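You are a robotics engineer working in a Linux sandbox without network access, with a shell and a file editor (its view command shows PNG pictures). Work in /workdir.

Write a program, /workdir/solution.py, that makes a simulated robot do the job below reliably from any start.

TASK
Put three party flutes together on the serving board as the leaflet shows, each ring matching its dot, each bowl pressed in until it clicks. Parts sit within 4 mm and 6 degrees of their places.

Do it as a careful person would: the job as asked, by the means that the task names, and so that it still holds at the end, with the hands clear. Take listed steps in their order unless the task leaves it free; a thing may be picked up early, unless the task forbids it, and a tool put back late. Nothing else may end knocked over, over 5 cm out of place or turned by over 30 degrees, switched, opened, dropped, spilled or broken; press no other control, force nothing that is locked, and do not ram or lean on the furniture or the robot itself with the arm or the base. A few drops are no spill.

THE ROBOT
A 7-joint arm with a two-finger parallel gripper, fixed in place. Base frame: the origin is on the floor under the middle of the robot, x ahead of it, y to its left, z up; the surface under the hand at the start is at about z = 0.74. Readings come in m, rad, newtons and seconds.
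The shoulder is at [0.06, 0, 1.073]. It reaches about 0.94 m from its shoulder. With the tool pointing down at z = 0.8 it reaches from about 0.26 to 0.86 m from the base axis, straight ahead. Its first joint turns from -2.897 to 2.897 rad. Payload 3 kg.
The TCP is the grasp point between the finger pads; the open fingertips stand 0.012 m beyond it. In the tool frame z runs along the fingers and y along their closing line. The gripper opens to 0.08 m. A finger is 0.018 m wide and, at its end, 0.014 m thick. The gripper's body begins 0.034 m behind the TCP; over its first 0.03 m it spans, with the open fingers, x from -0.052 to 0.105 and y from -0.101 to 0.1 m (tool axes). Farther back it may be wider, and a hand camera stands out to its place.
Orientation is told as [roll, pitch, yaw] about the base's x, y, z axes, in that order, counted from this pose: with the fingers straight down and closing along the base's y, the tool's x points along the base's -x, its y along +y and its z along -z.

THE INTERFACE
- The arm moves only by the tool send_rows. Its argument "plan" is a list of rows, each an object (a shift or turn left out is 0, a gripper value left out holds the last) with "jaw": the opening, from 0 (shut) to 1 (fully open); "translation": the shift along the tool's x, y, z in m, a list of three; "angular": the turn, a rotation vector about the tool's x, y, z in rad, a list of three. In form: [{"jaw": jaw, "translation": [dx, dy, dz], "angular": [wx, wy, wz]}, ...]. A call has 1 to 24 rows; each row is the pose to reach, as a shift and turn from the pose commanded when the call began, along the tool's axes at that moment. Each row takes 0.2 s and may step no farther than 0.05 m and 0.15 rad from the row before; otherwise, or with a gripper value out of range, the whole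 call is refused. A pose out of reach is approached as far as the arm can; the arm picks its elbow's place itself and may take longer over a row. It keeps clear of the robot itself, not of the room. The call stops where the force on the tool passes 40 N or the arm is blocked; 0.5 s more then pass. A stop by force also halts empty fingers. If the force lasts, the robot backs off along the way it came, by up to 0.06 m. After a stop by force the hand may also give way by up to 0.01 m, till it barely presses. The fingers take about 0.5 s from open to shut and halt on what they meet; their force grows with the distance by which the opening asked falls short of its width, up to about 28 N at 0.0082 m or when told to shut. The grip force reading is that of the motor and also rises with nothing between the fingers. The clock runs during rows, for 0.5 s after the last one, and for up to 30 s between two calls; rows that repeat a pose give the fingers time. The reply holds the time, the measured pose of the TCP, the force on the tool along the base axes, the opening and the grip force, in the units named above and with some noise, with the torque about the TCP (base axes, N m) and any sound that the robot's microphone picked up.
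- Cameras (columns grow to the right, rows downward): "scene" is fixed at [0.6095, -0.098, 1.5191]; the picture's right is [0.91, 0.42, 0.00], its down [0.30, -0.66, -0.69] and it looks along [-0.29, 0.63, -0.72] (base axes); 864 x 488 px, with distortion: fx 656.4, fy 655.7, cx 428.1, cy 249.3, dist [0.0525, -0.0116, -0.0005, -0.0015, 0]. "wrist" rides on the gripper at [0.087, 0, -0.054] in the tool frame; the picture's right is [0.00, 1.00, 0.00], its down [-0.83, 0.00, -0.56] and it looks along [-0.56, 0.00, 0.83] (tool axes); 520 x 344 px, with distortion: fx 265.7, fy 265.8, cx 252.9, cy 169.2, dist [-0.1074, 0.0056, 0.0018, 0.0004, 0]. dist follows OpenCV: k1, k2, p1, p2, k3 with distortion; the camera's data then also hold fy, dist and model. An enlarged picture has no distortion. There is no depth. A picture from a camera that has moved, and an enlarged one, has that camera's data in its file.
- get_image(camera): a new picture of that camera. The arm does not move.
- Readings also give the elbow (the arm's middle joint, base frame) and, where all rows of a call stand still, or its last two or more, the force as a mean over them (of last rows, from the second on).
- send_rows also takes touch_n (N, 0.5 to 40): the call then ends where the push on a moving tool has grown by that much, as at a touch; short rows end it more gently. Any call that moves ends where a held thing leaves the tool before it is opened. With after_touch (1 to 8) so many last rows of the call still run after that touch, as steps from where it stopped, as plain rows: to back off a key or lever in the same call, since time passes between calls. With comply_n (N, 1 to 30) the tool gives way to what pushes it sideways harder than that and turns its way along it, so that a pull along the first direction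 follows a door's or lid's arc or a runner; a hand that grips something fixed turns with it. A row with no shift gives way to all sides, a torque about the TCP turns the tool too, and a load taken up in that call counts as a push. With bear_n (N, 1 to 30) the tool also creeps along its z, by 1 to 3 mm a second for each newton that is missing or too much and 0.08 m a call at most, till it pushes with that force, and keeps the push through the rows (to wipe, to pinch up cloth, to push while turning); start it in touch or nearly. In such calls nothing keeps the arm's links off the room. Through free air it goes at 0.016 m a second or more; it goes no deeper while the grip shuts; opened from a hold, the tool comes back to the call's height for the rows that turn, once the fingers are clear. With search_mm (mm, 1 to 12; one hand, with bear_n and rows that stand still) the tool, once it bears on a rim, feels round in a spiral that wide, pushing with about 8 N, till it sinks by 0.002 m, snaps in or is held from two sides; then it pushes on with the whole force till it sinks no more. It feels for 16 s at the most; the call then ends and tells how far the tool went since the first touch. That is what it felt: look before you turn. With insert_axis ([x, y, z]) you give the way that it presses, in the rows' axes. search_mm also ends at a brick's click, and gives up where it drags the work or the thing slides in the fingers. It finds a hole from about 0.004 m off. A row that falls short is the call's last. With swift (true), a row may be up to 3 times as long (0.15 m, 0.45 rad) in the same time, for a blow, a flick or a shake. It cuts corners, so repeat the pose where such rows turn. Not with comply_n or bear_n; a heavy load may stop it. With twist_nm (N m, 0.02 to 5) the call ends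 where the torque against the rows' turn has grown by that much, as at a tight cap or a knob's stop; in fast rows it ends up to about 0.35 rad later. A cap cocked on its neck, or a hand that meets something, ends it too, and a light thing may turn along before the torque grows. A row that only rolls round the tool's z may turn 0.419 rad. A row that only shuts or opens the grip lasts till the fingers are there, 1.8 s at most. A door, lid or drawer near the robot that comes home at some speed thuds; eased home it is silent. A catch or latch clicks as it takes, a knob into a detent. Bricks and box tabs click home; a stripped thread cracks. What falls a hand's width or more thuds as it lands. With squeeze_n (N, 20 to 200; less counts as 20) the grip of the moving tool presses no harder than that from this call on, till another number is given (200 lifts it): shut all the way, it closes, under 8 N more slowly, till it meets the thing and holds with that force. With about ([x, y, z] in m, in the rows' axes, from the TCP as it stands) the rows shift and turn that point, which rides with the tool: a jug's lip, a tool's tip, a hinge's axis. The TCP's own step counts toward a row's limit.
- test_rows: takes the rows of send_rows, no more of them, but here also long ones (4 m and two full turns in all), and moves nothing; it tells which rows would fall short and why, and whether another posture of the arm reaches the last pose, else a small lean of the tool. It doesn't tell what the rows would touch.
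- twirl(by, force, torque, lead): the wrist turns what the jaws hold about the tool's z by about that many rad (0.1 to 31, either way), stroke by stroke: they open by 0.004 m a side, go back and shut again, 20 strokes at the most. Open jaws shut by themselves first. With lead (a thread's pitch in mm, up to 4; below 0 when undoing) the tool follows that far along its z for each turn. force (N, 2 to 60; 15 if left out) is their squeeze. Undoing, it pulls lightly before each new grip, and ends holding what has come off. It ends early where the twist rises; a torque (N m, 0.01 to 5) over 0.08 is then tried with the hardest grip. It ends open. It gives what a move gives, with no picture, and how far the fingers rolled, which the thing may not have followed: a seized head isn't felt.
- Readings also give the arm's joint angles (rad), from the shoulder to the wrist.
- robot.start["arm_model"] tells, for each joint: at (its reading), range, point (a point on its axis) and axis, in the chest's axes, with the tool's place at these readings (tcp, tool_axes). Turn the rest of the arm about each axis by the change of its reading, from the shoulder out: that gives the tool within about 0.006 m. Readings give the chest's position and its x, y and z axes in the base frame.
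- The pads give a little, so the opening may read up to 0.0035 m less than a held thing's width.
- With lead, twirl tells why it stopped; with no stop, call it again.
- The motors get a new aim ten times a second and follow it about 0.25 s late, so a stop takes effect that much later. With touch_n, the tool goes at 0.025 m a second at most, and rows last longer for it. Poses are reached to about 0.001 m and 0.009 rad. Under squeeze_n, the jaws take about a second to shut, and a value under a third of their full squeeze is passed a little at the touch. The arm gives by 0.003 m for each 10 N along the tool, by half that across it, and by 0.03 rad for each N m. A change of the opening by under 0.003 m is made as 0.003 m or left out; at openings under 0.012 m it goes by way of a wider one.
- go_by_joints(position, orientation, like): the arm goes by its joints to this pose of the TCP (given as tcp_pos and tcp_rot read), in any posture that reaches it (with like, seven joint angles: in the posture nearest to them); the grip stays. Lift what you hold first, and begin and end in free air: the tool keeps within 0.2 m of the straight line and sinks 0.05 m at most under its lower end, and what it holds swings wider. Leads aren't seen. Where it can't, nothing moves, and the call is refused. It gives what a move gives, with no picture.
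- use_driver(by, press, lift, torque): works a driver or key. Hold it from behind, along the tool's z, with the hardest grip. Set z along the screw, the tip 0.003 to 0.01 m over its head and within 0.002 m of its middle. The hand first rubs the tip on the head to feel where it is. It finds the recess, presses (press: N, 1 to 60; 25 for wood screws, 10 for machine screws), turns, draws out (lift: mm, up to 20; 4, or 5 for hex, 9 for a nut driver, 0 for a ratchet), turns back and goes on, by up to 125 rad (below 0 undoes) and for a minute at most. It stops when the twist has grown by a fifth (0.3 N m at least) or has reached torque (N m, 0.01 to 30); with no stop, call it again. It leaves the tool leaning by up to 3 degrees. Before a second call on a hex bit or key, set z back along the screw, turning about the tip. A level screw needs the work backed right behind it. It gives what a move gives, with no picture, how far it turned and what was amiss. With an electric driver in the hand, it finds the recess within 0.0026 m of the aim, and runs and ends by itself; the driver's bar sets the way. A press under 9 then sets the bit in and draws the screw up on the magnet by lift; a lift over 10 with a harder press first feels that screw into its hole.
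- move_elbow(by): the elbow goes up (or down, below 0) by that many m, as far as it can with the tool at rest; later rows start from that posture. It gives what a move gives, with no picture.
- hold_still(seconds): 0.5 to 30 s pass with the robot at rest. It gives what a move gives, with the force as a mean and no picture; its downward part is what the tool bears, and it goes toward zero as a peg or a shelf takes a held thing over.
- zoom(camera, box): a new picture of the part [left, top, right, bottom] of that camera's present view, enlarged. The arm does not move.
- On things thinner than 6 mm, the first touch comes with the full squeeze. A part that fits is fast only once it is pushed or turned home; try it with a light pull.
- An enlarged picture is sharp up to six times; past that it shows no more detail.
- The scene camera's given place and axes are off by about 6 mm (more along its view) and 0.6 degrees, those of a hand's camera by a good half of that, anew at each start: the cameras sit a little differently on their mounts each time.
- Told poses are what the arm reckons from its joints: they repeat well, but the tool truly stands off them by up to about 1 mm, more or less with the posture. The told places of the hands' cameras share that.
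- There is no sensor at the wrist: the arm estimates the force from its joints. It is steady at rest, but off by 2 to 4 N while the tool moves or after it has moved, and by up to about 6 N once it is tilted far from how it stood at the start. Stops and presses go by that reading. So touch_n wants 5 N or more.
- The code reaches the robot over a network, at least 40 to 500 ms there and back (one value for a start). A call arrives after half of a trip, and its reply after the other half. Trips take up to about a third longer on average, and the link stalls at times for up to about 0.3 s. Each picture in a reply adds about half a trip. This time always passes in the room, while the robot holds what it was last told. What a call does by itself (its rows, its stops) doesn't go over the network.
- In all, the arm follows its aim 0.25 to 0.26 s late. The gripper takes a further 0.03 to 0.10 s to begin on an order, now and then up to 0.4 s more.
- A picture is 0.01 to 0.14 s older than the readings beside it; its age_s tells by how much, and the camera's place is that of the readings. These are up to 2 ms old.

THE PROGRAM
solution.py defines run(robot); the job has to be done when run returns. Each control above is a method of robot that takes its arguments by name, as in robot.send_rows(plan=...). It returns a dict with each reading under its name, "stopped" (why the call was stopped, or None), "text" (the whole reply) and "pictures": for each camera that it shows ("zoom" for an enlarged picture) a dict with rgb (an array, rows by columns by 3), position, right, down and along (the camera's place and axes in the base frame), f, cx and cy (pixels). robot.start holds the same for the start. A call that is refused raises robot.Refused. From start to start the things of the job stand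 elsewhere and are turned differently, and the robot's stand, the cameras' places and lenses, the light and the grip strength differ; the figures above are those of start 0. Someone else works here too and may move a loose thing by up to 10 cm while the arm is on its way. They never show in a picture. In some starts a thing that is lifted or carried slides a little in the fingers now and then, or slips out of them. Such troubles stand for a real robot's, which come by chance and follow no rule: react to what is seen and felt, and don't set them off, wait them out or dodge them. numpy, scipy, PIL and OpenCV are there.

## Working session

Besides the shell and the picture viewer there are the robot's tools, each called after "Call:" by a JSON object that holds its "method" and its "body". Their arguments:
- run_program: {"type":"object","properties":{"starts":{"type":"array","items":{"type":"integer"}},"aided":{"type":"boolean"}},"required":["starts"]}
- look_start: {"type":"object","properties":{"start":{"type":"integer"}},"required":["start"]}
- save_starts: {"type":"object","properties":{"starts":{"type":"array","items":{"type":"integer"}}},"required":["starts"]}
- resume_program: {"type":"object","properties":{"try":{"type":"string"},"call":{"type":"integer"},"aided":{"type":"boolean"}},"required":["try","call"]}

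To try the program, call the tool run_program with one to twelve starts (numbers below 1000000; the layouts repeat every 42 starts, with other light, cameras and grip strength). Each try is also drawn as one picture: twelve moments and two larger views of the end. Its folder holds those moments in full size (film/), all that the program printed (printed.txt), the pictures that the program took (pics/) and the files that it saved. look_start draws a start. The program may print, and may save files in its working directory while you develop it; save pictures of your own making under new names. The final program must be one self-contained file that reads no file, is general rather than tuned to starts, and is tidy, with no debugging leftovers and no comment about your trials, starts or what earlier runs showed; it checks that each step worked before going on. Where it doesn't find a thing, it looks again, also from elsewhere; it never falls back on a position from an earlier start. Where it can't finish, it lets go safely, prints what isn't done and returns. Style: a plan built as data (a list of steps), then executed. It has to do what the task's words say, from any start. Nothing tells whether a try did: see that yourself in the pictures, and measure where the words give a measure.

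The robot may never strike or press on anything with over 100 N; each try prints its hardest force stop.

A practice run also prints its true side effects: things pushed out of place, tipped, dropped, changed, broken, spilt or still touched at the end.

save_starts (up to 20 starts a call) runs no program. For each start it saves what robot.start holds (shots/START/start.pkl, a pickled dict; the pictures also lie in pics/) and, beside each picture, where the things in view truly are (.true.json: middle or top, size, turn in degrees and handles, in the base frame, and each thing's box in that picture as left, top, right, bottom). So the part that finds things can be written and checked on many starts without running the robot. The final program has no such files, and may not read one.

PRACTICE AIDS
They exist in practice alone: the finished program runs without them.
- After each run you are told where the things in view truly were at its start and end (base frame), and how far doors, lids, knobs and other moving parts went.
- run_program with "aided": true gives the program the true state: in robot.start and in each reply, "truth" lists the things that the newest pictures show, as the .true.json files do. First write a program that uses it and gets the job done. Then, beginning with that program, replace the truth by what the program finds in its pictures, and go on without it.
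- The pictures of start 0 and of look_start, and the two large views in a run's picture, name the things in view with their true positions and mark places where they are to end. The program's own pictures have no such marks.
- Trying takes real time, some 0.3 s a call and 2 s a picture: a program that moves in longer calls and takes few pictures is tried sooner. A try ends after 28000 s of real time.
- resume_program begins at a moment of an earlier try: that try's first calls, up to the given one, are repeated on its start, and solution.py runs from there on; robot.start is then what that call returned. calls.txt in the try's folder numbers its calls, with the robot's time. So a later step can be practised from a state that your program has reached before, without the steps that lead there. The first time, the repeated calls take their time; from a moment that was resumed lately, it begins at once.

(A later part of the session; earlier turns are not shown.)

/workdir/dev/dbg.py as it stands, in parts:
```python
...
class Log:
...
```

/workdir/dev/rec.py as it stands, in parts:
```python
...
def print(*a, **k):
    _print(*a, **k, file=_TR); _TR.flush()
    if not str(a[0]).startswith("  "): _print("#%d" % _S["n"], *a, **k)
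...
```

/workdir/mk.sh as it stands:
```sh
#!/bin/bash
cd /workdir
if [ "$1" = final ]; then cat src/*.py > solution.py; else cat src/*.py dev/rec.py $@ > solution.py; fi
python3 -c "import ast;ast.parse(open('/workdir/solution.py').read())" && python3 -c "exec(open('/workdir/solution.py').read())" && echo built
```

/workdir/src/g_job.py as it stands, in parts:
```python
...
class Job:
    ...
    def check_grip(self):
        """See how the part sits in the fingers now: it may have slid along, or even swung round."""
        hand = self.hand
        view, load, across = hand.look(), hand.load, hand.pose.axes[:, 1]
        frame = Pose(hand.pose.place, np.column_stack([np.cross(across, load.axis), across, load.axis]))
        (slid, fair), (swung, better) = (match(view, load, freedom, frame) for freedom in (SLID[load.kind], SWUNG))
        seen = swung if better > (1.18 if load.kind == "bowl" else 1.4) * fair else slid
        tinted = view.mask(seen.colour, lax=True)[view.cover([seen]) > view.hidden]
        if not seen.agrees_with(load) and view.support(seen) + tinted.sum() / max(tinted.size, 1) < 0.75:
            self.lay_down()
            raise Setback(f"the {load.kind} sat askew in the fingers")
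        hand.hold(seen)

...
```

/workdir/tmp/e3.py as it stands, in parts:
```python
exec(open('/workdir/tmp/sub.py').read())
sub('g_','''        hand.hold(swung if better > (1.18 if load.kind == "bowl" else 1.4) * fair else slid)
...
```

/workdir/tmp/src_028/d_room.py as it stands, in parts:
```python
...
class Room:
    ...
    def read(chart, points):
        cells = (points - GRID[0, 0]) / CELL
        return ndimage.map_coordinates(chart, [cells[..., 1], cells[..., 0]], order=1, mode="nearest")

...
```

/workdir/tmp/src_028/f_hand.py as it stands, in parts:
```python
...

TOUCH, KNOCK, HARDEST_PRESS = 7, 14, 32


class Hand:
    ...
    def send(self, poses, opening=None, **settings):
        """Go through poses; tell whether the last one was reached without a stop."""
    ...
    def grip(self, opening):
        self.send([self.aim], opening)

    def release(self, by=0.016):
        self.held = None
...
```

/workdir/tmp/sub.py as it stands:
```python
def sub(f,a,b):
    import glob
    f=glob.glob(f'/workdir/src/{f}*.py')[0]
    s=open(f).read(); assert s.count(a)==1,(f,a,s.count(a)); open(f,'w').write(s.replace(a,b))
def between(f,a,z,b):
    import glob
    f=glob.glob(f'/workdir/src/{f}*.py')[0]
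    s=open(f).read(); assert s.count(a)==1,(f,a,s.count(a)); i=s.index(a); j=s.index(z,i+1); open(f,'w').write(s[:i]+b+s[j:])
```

View /workdir/tmp/a.png

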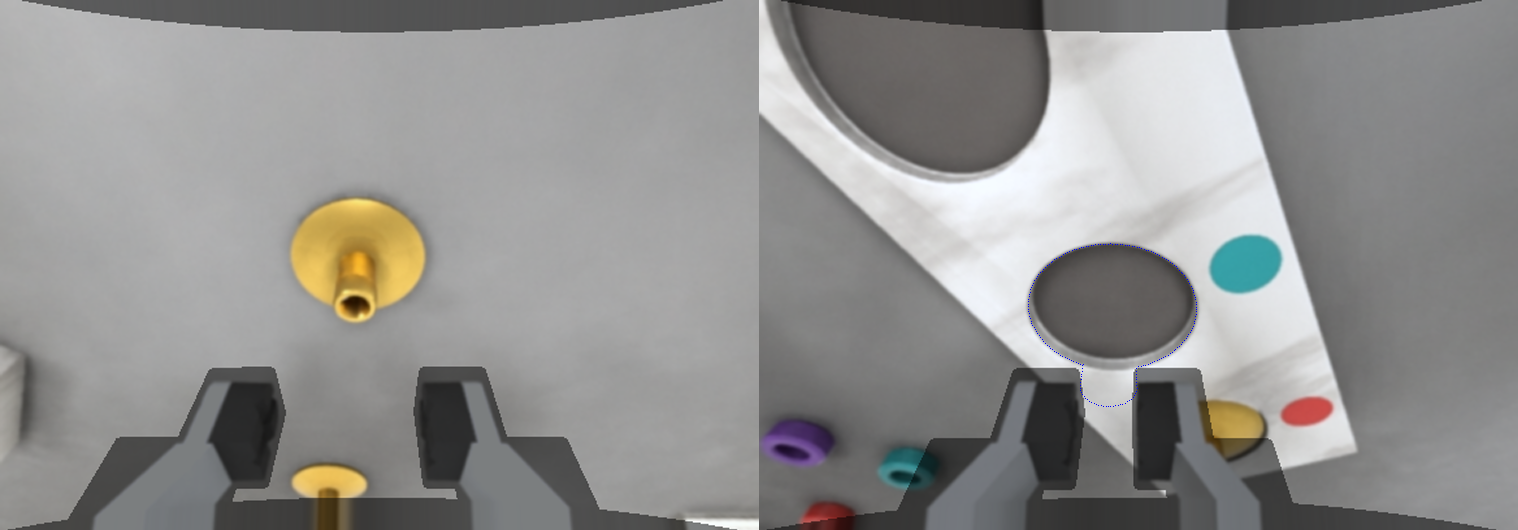

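```bash
cd /workdir && grep -h -A1 "squeeze_n\|^{}" runs/02[1236]*/printed.txt | head; python3 - <<'EOF'
exec(open('/workdir/dev/data.py').read())
out=[]
for d in sorted(glob.glob('runs/02[04578]*')+glob.glob('runs/01[79]*')+glob.glob('runs/030*')):
    L=Log(os.path.basename(d)); F=[];S=[]
    ks=[k for k in sorted(L.calls) if L.calls[k][2]=='send_rows']
    for a,b,c in zip(ks,ks[1:],ks[2:]):
        ra,rb,rc=(L.calls[k][4] for k in (a,b,c))
        if ra['grip_width']>0.035 and 0.014<rb['grip_width']<0.018:
            F.append(rb['gripper_force'])
            if rb['stopped']: S.append((b,rb['stopped'][60:68],rc['gripper_force']))
    out.append((np.median(F),d[5:],len(F),S))
for o in sorted(out)[::-1][:16]: print(o)
print([o for o in sorted(out)[::-1][16:] if o[3]], sorted(out)[0])
EOF
```

```text
{} 406.3 0.0434 33.5
407.4 0.0799
{'squeeze_n': 100} 409.1 0.0434 32.8
410.2 0.0799
{'squeeze_n': 25} 412.6 0.044 20.0
413.6 0.0799
(np.float64(44.2), '030_start26', 6, [(81, '40 N (th', 0.1), (143, '46 N (th', 1.8)])
(np.float64(44.2), '017_start52', 3, [])
(np.float64(44.2), '017_start46', 3, [])
(np.float64(43.9), '017_start54', 3, [])
(np.float64(43.05), '020_start73', 4, [])
(np.float64(43.0), '024_start89', 3, [])
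(np.float64(42.650000000000006), '019_start57', 6, [])
(np.float64(42.2), '027_start92', 3, [])
(np.float64(42.2), '020_start67', 3, [(59, '40 N (th', 41.7)])
(np.float64(42.2), '017_start56', 3, [])
(np.float64(42.0), '019_start64', 5, [])
(np.float64(42.0), '017_start30', 3, [])
(np.float64(41.3), '024_start75', 3, [])
(np.float64(40.9), '027_start91', 3, [])
(np.float64(39.8), '028_start114', 3, [])
(np.float64(39.8), '020_start68', 3, [])
[(np.float64(28.0), '025_start108', 3, [(42, '40 N (th', 0.5)])] (np.float64(23.7), '024_start51', 3, [])
```

```bash
cd /workdir && cat > tmp/e4.py <<'EOF'
exec(open('/workdir/tmp/sub.py').read())
sub('f_','''        self.send([self.aim], opening)

    def release''','''        """Move the fingers gently, and again if a stop by force has halted them."""
        for _ in range(3):
            if self.send([self.aim], opening, squeeze_n=SQUEEZE):
                return

    def release''')
sub('f_','TOUCH, KNOCK, HARDEST_PRESS = 7, 14, 32\n','TOUCH, KNOCK, HARDEST_PRESS = 7, 14, 32\nSQUEEZE = 100                              # leaves the grip its full strength, but makes it shut slowly\n')
sub('g_','sat askew in the fingers','was not seen to sit well in the fingers')
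EOF
python3 tmp/e4.py && ./mk.sh && rm -f trace.txt
```

```text
built
```

Call:
{"method": "run_program", "body": {"starts": [122,123,124,125,126,127,128,129,130,131,132,133]}}

```text
start 122: the program ran to its end; ended at 662 s after 348 calls; force stops 0; side effects: none; picture: runs/031_start122/film.png
truly, at the start (base frame, m): 
truly, at the end (base frame, m): serving board middle [0.395, 0.537, 0.749], turned -47.0 degrees; flute foot middle [0.463, 0.481, 0.768], turned 16.0 degrees; red marker ring middle [0.342, 0.608, 0.765], turned -177.0 degrees; flute foot middle [0.404, 0.544, 0.768], turned -36.0 degrees; teal marker ring middle [0.404, 0.543, 0.765], turned -39.0 degrees; flute foot middle [0.343, 0.607, 0.768], turned -44.0 degrees; purple marker ring middle [0.463, 0.481, 0.765], turned -34.0 degrees; flute bowl middle [0.343, 0.607, 0.848], turned -104.0 degrees; flute bowl middle [0.463, 0.481, 0.848], turned -97.0 degrees; flute bowl middle [0.404, 0.544, 0.848], turned -142.0 degrees; flute leaflet middle [0.539, 0.817, 0.873], turned -56.0 degrees
#114 put the ring at the red dot: the ring left the fingers
#152 put the ring at the teal dot: the ring left the fingers
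#154 put the ring at the teal dot: the arm was stopped on its way
#242 put the bowl at the red dot: the bowl did not go into its place
#348 The three flutes are put together.
#348 END calls=348 clock=661 cpu=67

start 123: the program ran to its end; ended at 480 s after 283 calls; force stops 0; side effects: none; picture: runs/031_start123/film.png
truly, at the start (base frame, m): serving board middle [0.376, 0.364, 0.749], turned 18.0 degrees; flute foot middle [0.172, 0.626, 0.756], turned 138.0 degrees; red marker ring middle [0.668, 0.229, 0.745], turned 172.0 degrees; flute foot middle [0.384, 0.705, 0.756], turned -13.0 degrees; teal marker ring middle [0.326, 0.55, 0.745], turned -145.0 degrees; flute foot middle [0.529, 0.587, 0.756], turned 166.0 degrees; purple marker ring middle [0.451, 0.649, 0.745], turned -162.0 degrees; flute bowl middle [0.529, 0.217, 0.816], turned -38.0 degrees; flute bowl middle [0.692, 0.382, 0.816], turned -49.0 degrees; flute bowl middle [0.664, 0.467, 0.816], turned -53.0 degrees
truly, at the end (base frame, m): serving board middle [0.376, 0.364, 0.749], turned 18.0 degrees; flute foot middle [0.457, 0.402, 0.768], turned 93.0 degrees; red marker ring middle [0.29, 0.347, 0.765], turned -106.0 degrees; flute foot middle [0.289, 0.348, 0.768], turned -73.0 degrees; teal marker ring middle [0.371, 0.373, 0.765], turned 177.0 degrees; flute foot middle [0.372, 0.373, 0.768], turned 134.0 degrees; purple marker ring middle [0.457, 0.402, 0.765], turned -178.0 degrees; flute bowl middle [0.457, 0.402, 0.848], turned -90.0 degrees; flute bowl middle [0.372, 0.373, 0.848], turned -140.0 degrees; flute bowl middle [0.289, 0.348, 0.848], turned -112.0 degrees
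#283 The three flutes are put together.
#283 END calls=283 clock=479 cpu=59

start 124: the program ran to its end; ended at 423 s after 272 calls; force stops 0; side effects: none; picture: runs/031_start124/film.png
truly, at the start (base frame, m): serving board middle [0.351, 0.534, 0.749], turned 23.0 degrees; flute foot middle [0.112, 0.561, 0.756], turned 159.0 degrees; red marker ring middle [0.542, 0.601, 0.745], turned -72.0 degrees; flute foot middle [0.176, 0.82, 0.756], turned 120.0 degrees; teal marker ring middle [0.031, 0.677, 0.745], turned 138.0 degrees; flute foot middle [0.471, 0.711, 0.756], turned -23.0 degrees; purple marker ring middle [0.279, 0.762, 0.745], turned -81.0 degrees; flute bowl middle [0.434, 0.404, 0.816], turned -40.0 degrees; flute bowl middle [0.528, 0.37, 0.816], turned -71.0 degrees; flute bowl middle [0.567, 0.481, 0.816], turned -40.0 degrees
truly, at the end (base frame, m): serving board middle [0.351, 0.534, 0.749], turned 23.0 degrees; flute foot middle [0.429, 0.578, 0.768], turned 115.0 degrees; red marker ring middle [0.266, 0.509, 0.765], turned -87.0 degrees; flute foot middle [0.347, 0.544, 0.768], turned 45.0 degrees; teal marker ring middle [0.347, 0.544, 0.765], turned 77.0 degrees; flute foot middle [0.266, 0.51, 0.768], turned 113.0 degrees; purple marker ring middle [0.43, 0.579, 0.765], turned -7.0 degrees; flute bowl middle [0.429, 0.578, 0.848], turned -178.0 degrees; flute bowl middle [0.347, 0.544, 0.848], turned -105.0 degrees; flute bowl middle [0.266, 0.51, 0.848], turned -132.0 degrees; flute leaflet middle [0.684, 0.751, 0.873], turned -41.0 degrees
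#272 The three flutes are put together.
#272 END calls=272 clock=423 cpu=53

start 125: the program ran to its end; ended at 563 s after 353 calls; force stops 0; side effects: none; picture: runs/031_start125/film.png
truly, at the start (base frame, m): 
truly, at the end (base frame, m): serving board middle [0.5, -0.314, 0.749], turned -135.0 degrees; flute foot middle [0.446, -0.383, 0.768], turned 180.0 degrees; red marker ring middle [0.567, -0.259, 0.765], turned 80.0 degrees; flute foot middle [0.507, -0.32, 0.768], turned 72.0 degrees; teal marker ring middle [0.507, -0.32, 0.765], turned 162.0 degrees; flute foot middle [0.568, -0.259, 0.768], turned -169.0 degrees; purple marker ring middle [0.445, -0.383, 0.765], turned 116.0 degrees; flute bowl middle [0.507, -0.32, 0.848], turned 162.0 degrees; flute bowl middle [0.568, -0.259, 0.848], turned 83.0 degrees; flute bowl middle [0.446, -0.383, 0.848], turned -162.0 degrees; flute leaflet middle [0.792, -0.488, 0.873], turned -134.0 degrees
#37 put the foot at the red dot: the foot left the fingers
#353 The three flutes are put together.
#353 END calls=353 clock=562 cpu=64

start 126: the program ran to its end; ended at 0 s after 0 calls; force stops 0; side effects: none; picture: runs/031_start126/film.png
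truly, at the start (base frame, m): 
truly, at the end (base frame, m): 
#0 find the board and the parts: the serving board was not found
#0 find the board and the parts: the serving board was not found
#0 find the board and the parts: the serving board was not found
#0 find the board and the parts: the serving board was not found
#0 find the board and the parts: the serving board was not found
#0 find the board and the parts: the serving board was not found
#0 find the board and the parts: the serving board was not found
#0 find the board and the parts: the serving board was not found
#0 Not done: find the board and the parts
#0 END calls=0 clock=0 cpu=819

start 127: the program ran to its end; ended at 1775 s after 1246 calls; force stops 0; side effects: none; picture: runs/031_start127/film.png
truly, at the start (base frame, m): serving board middle [0.472, 0.127, 0.749], turned 7.0 degrees; flute foot middle [0.444, 0.262, 0.756], turned 141.0 degrees; red marker ring middle [0.514, 0.001, 0.745], turned -84.0 degrees; flute foot middle [0.534, 0.49, 0.756], turned -18.0 degrees; teal marker ring middle [0.336, 0.32, 0.745], turned -5.0 degrees; flute foot middle [0.557, 0.274, 0.756], turned 63.0 degrees; purple marker ring middle [0.593, 0.376, 0.745], turned -35.0 degrees; flute bowl middle [0.457, -0.084, 0.816], turned -68.0 degrees; flute bowl middle [0.6, -0.165, 0.816], turned -122.0 degrees; flute bowl middle [0.579, -0.067, 0.816], turned -96.0 degrees
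truly, at the end (base frame, m): serving board middle [0.472, 0.127, 0.749], turned 7.0 degrees; flute foot middle [0.383, 0.126, 0.768], turned 88.0 degrees; red marker ring middle [0.383, 0.127, 0.765], turned -108.0 degrees; flute foot middle [0.558, 0.149, 0.768], turned -70.0 degrees; teal marker ring middle [0.47, 0.138, 0.765], turned -43.0 degrees; flute foot middle [0.47, 0.138, 0.768], turned 85.0 degrees; purple marker ring middle [0.558, 0.149, 0.765], turned -51.0 degrees; flute bowl middle [0.44, -0.1, 0.816], turned -75.0 degrees; flute bowl middle [0.559, -0.219, 0.816], turned -173.0 degrees; flute bowl middle [0.621, -0.071, 0.816], turned -71.0 degrees; e-shaped letter middle [0.59, -0.374, 0.794], turned -90.0 degrees; flute leaflet middle [0.881, 0.17, 0.873], turned -98.0 degrees; s-shaped letter middle [0.59, -0.45, 0.794], turned 90.0 degrees
 a part had to be put elsewhere first
#595 put the bowl at the red dot: a part had to be put elsewhere first
#618 put the bowl at the red dot: a part had to be put elsewhere first
#640 put the bowl at the red dot: a part had to be put elsewhere first
#661 put the bowl at the red dot: a part had to be put elsewhere first
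#680 put the bowl at the red dot: a part had to be put elsewhere first
#702 put the bowl at the red dot: a part had to be put elsewhere first
#727 put the bowl at the purple dot: a part had to be put elsewhere first
#750 put the bowl at the purple dot: a part had to be put elsewhere first
#772 put the bowl at the purple dot: a part had to be put elsewhere first
#797 put the bowl at the purple dot: a part had to be put elsewhere first
#819 put the bowl at the purple dot: a part had to be put elsewhere first
#843 put the bowl at the purple dot: a part had to be put elsewhere first
#865 put the bowl at the purple dot: a part had to be put elsewhere first
#887 put the bowl at the purple dot: a part had to be put elsewhere first
#912 put the bowl at the teal dot: a part had to be put elsewhere first
#934 put the bowl at the teal dot: a part had to be put elsewhere first
#956 put the bowl at the teal dot: a part had to be put elsewhere first
#980 put the bowl at the teal dot: a part had to be put elsewhere first
#1002 put the bowl at the teal dot: a part had to be put elsewhere first
#1025 put the bowl at the teal dot: a part had to be put elsewhere first
#1048 put the bowl at the teal dot: a part had to be put elsewhere first
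#1070 put the bowl at the teal dot: a part had to be put elsewhere first
#1090 put the bowl at the red dot: a part had to be put elsewhere first
#1115 put the bowl at the red dot: a part had to be put elsewhere first
#1137 put the bowl at the red dot: a part had to be put elsewhere first
#1161 put the bowl at the red dot: a part had to be put elsewhere first
#1180 put the bowl at the red dot: a part had to be put elsewhere first
#1200 put the bowl at the red dot: a part had to be put elsewhere first
#1222 put the bowl at the red dot: a part had to be put elsewhere first
#1245 put the bowl at the red dot: a part had to be put elsewhere first
#1246 Not done: put the bowl at the purple dot; press the bowl at the purple dot till it clicks; put the bowl at the teal dot; press the bowl at the teal dot till it clicks; put the bowl at the red dot; press the bowl at the red dot till it clicks
#1246 END calls=1246 clock=1774 cpu=229

start 128: the program ran to its end; ended at 725 s after 459 calls; force stops 0; side effects: none; picture: runs/031_start128/film.png
truly, at the start (base frame, m): 
truly, at the end (base frame, m): serving board middle [0.337, 0.406, 0.749], turned 68.0 degrees; flute foot middle [0.36, 0.492, 0.768], turned 121.0 degrees; red marker ring middle [0.295, 0.329, 0.765], turned 150.0 degrees; flute foot middle [0.328, 0.409, 0.768], turned -103.0 degrees; teal marker ring middle [0.327, 0.409, 0.765], turned 86.0 degrees; flute foot middle [0.295, 0.329, 0.768], turned 38.0 degrees; purple marker ring middle [0.361, 0.492, 0.765], turned -14.0 degrees; flute bowl middle [0.328, 0.409, 0.848], turned -13.0 degrees; flute bowl middle [0.445, 0.484, 0.763], turned 1.0 degrees; flute bowl middle [0.36, 0.492, 0.848], turned -150.0 degrees; flute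 leaflet middle [0.634, 0.709, 0.873], turned -44.0 degrees
#202 put the bowl at the purple dot: the bowl left the fingers
#288 put the bowl at the red dot: the bowl cannot be got at
#300 put the bowl at the red dot: the bowl cannot be got at
#311 put the bowl at the red dot: the bowl cannot be got at
#322 put the bowl at the red dot: the bowl cannot be got at
#333 put the bowl at the red dot: the bowl cannot be got at
#344 put the bowl at the red dot: the bowl cannot be got at
#355 put the bowl at the red dot: the bowl cannot be got at
#366 put the bowl at the red dot: the bowl cannot be got at
#381 put the bowl at the red dot: the bowl cannot be got at
#392 put the bowl at the red dot: the bowl cannot be got at
#403 put the bowl at the red dot: the bowl cannot be got at
#414 put the bowl at the red dot: the bowl cannot be got at
#425 put the bowl at the red dot: the bowl cannot be got at
#436 put the bowl at the red dot: the bowl cannot be got at
#447 put the bowl at the red dot: the bowl cannot be got at
#458 put the bowl at the red dot: the bowl cannot be got at
#459 Not done: put the bowl at the red dot; press the bowl at the red dot till it clicks
#459 END calls=459 clock=725 cpu=122

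start 129: the program ran to its end; ended at 696 s after 380 calls; force stops 0; side effects: none; picture: runs/031_start129/film.png
truly, at the start (base frame, m): serving board middle [0.408, 0.021, 0.749], turned -174.0 degrees; flute foot middle [0.677, 0.251, 0.756], turned -171.0 degrees; red marker ring middle [0.463, 0.17, 0.745], turned 131.0 degrees; flute foot middle [0.426, 0.459, 0.756], turned -45.0 degrees; teal marker ring middle [0.71, 0.029, 0.745], turned 70.0 degrees; flute foot middle [0.503, 0.337, 0.756], turned -12.0 degrees; purple marker ring middle [0.636, -0.173, 0.745], turned 72.0 degrees; flute bowl middle [0.454, -0.112, 0.816], turned -114.0 degrees; flute bowl middle [0.465, -0.243, 0.816], turned -77.0 degrees; flute bowl middle [0.67, -0.045, 0.816], turned -87.0 degrees
truly, at the end (base frame, m): serving board middle [0.409, 0.021, 0.749], turned -174.0 degrees; flute foot middle [0.498, 0.02, 0.768], turned -165.0 degrees; red marker ring middle [0.498, 0.02, 0.765], turned 132.0 degrees; flute foot middle [0.41, 0.01, 0.768], turned -136.0 degrees; teal marker ring middle [0.41, 0.009, 0.765], turned -22.0 degrees; flute foot middle [0.322, 0.001, 0.768], turned -13.0 degrees; purple marker ring middle [0.322, 0.001, 0.765], turned 102.0 degrees; flute bowl middle [0.41, 0.01, 0.848], turned -96.0 degrees; flute bowl middle [0.498, 0.02, 0.848], turned 33.0 degrees; flute bowl middle [0.322, 0.001, 0.848], turned -59.0 degrees
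#45 put the foot at the red dot: the foot left the fingers
#83 put the foot at the teal dot: the foot left the fingers
#97 put the foot at the teal dot: the foot left the fingers
#326 put the bowl at the purple dot: the bowl left the fingers
#380 The three flutes are put together.
#380 END calls=380 clock=696 cpu=88

start 130: the program ran to its end; ended at 649 s after 368 calls; force stops 0; side effects: none; picture: runs/031_start130/film.png
truly, at the start (base frame, m): 
truly, at the end (base frame, m): serving board middle [0.544, 0.107, 0.749], turned 155.0 degrees; flute foot middle [0.619, 0.061, 0.768], turned 110.0 degrees; red marker ring middle [0.62, 0.061, 0.765], turned -40.0 degrees; flute foot middle [0.54, 0.098, 0.768], turned 81.0 degrees; teal marker ring middle [0.54, 0.098, 0.765], turned -7.0 degrees; flute foot middle [0.461, 0.134, 0.768], turned 11.0 degrees; purple marker ring middle [0.462, 0.135, 0.765], turned 131.0 degrees; flute bowl middle [0.619, 0.061, 0.848], turned 174.0 degrees; flute bowl middle [0.54, 0.098, 0.848], turned -179.0 degrees; flute bowl middle [0.461, 0.134, 0.848], turned -150.0 degrees
#70 put the foot at the teal dot: the foot left the fingers
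#106 put the foot at the purple dot: the foot left the fingers
#108 put the foot at the purple dot: the arm was stopped on its way
#333 put the bowl at the purple dot: the bowl is not where it was seen
#368 The three flutes are put together.
#368 END calls=368 clock=648 cpu=71

start 131: the program ran to its end; ended at 528 s after 340 calls; force stops 0; side effects: none; picture: runs/031_start131/film.png
truly, at the start (base frame, m): serving board middle [0.42, 0.26, 0.749], turned 77.0 degrees; flute foot middle [0.754, 0.318, 0.756], turned 87.0 degrees; red marker ring middle [0.444, -0.275, 0.745], turned 173.0 degrees; flute foot middle [0.674, 0.201, 0.756], turned 16.0 degrees; teal marker ring middle [0.671, 0.111, 0.745], turned 162.0 degrees; flute foot middle [0.616, 0.307, 0.756], turned -30.0 degrees; purple marker ring middle [0.572, 0.057, 0.745], turned 50.0 degrees; flute bowl middle [0.505, -0.125, 0.816], turned -75.0 degrees; flute bowl middle [0.629, -0.205, 0.816], turned -51.0 degrees; flute bowl middle [0.69, 0.0, 0.816], turned -68.0 degrees
truly, at the end (base frame, m): serving board middle [0.42, 0.26, 0.749], turned 77.0 degrees; flute foot middle [0.39, 0.178, 0.768], turned 79.0 degrees; red marker ring middle [0.391, 0.177, 0.765], turned -11.0 degrees; flute foot middle [0.41, 0.263, 0.768], turned 68.0 degrees; teal marker ring middle [0.41, 0.262, 0.765], turned -101.0 degrees; flute foot middle [0.431, 0.347, 0.768], turned 15.0 degrees; purple marker ring middle [0.431, 0.348, 0.765], turned 88.0 degrees; flute bowl middle [0.41, 0.263, 0.848], turned -101.0 degrees; flute bowl middle [0.39, 0.178, 0.848], turned -173.0 degrees; flute bowl middle [0.431, 0.347, 0.848], turned 151.0 degrees
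#60 put the foot at the teal dot: the foot is not as it was seen
#171 put the ring at the red dot: the ring left the fingers
#206 put the ring at the red dot: a part had to be put elsewhere first
#213 put the ring at the red dot: the ring is not where it was seen
#340 The three flutes are put together.
#340 END calls=340 clock=528 cpu=77

start 132: the program ran to its end; ended at 400 s after 265 calls; force stops 0; side effects: none; picture: runs/031_start132/film.png
truly, at the start (base frame, m): 
truly, at the end (base frame, m): serving board middle [0.43, 0.353, 0.749], turned -167.0 degrees; flute foot middle [0.432, 0.342, 0.768], turned -78.0 degrees; red marker ring middle [0.519, 0.362, 0.765], turned 89.0 degrees; flute foot middle [0.519, 0.363, 0.768], turned 20.0 degrees; teal marker ring middle [0.432, 0.343, 0.765], turned 135.0 degrees; flute foot middle [0.346, 0.322, 0.768], turned 54.0 degrees; purple marker ring middle [0.346, 0.321, 0.765], turned -136.0 degrees; flute bowl middle [0.519, 0.363, 0.848], turned 167.0 degrees; flute bowl middle [0.432, 0.342, 0.848], turned 178.0 degrees; flute bowl middle [0.346, 0.322, 0.848], turned -90.0 degrees
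#265 The three flutes are put together.
#265 END calls=265 clock=400 cpu=53

start 133: the program ran to its end; ended at 546 s after 329 calls; force stops 0; side effects: none; picture: runs/031_start133/film.png
truly, at the start (base frame, m): serving board middle [0.381, 0.433, 0.749], turned 92.0 degrees; flute foot middle [0.139, 0.601, 0.756], turned -36.0 degrees; red marker ring middle [0.545, 0.58, 0.745], turned 45.0 degrees; flute foot middle [0.248, 0.706, 0.756], turned 108.0 degrees; teal marker ring middle [0.666, 0.485, 0.745], turned -46.0 degrees; flute foot middle [0.418, 0.676, 0.756], turned 47.0 degrees; purple marker ring middle [0.343, 0.764, 0.745], turned -30.0 degrees; flute bowl middle [0.553, 0.314, 0.816], turned -32.0 degrees; flute bowl middle [0.723, 0.34, 0.816], turned -53.0 degrees; flute bowl middle [0.615, 0.516, 0.816], turned -50.0 degrees
truly, at the end (base frame, m): serving board middle [0.381, 0.433, 0.749], turned 92.0 degrees; flute foot middle [0.366, 0.52, 0.768], turned -67.0 degrees; red marker ring middle [0.374, 0.345, 0.765], turned 68.0 degrees; flute foot middle [0.371, 0.433, 0.768], turned 18.0 degrees; teal marker ring middle [0.371, 0.434, 0.765], turned 53.0 degrees; flute foot middle [0.373, 0.345, 0.768], turned 38.0 degrees; purple marker ring middle [0.366, 0.52, 0.765], turned -158.0 degrees; flute bowl middle [0.373, 0.345, 0.848], turned -58.0 degrees; flute bowl middle [0.371, 0.433, 0.848], turned 151.0 degrees; flute bowl middle [0.366, 0.52, 0.848], turned -132.0 degrees; flute leaflet middle [0.681, 0.715, 0.873], turned -54.0 degrees
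#145 put the ring at the teal dot: a part had to be put elsewhere first
#329 The three flutes are put together.
#329 END calls=329 clock=545 cpu=67
```

```bash
cd /workdir && ls && wc -l src/*.py && cat mk.sh && cat tmp/s.sh tmp/tr.sh && ls runs | tail -15
```

```text
dev
mk.sh
pics
runs
shots
solution.py
src
start0
tmp
  259 src/a_head.py
  319 src/b_view.py
  157 src/c_arm.py
  207 src/d_room.py
  190 src/e_plan.py
  126 src/f_hand.py
  655 src/g_job.py
 1913 total
#!/bin/bash
cd /workdir
if [ "$1" = final ]; then cat src/*.py > solution.py; else cat src/*.py dev/rec.py $@ > solution.py; fi
python3 -c "import ast;ast.parse(open('/workdir/solution.py').read())" && python3 -c "exec(open('/workdir/solution.py').read())" && echo built
#!/bin/bash
# short report of runs
for d in /workdir/runs/$1*; do echo "== $(basename $d): $(tail -2 $d/trace.txt | cut -c1-150 | tr '\n' ' ')"; awk '/^   #/{n=$1} /^[a-zA-Z]/ && !/^END|^The three|^Not done/{print "    " n " " $0} /REFUSED|passed its limit|press_home|put_aside|heard=[a-z]/ && !/heard=snap/{print $0}' $d/trace.txt | cut -c1-200 | head -${2:-12}; done
#!/bin/bash
# trace lines of a run between two call numbers
awk -v a=$2 -v b=$3 '{ if (match($1,/^#[0-9]+(-[0-9]+)?/)) { split(substr($1,2),p,"-"); n=(p[2]=="")?p[1]:p[2] } if (n+0>=a && n+0<=b) print }' /workdir/runs/$1/trace.txt | grep -v "watch() -> False" | sed 's/stopped in row/row/; s/the force on the tool changed by as much as was asked.*got/TOUCH/; s/^ *//' | cut -c1-${4:-190}
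030_start33
030_start4
030_start9
031_start122
031_start123
031_start124
031_start125
031_start126
031_start127
031_start128
031_start129
031_start130
031_start131
031_start132
031_start133
```

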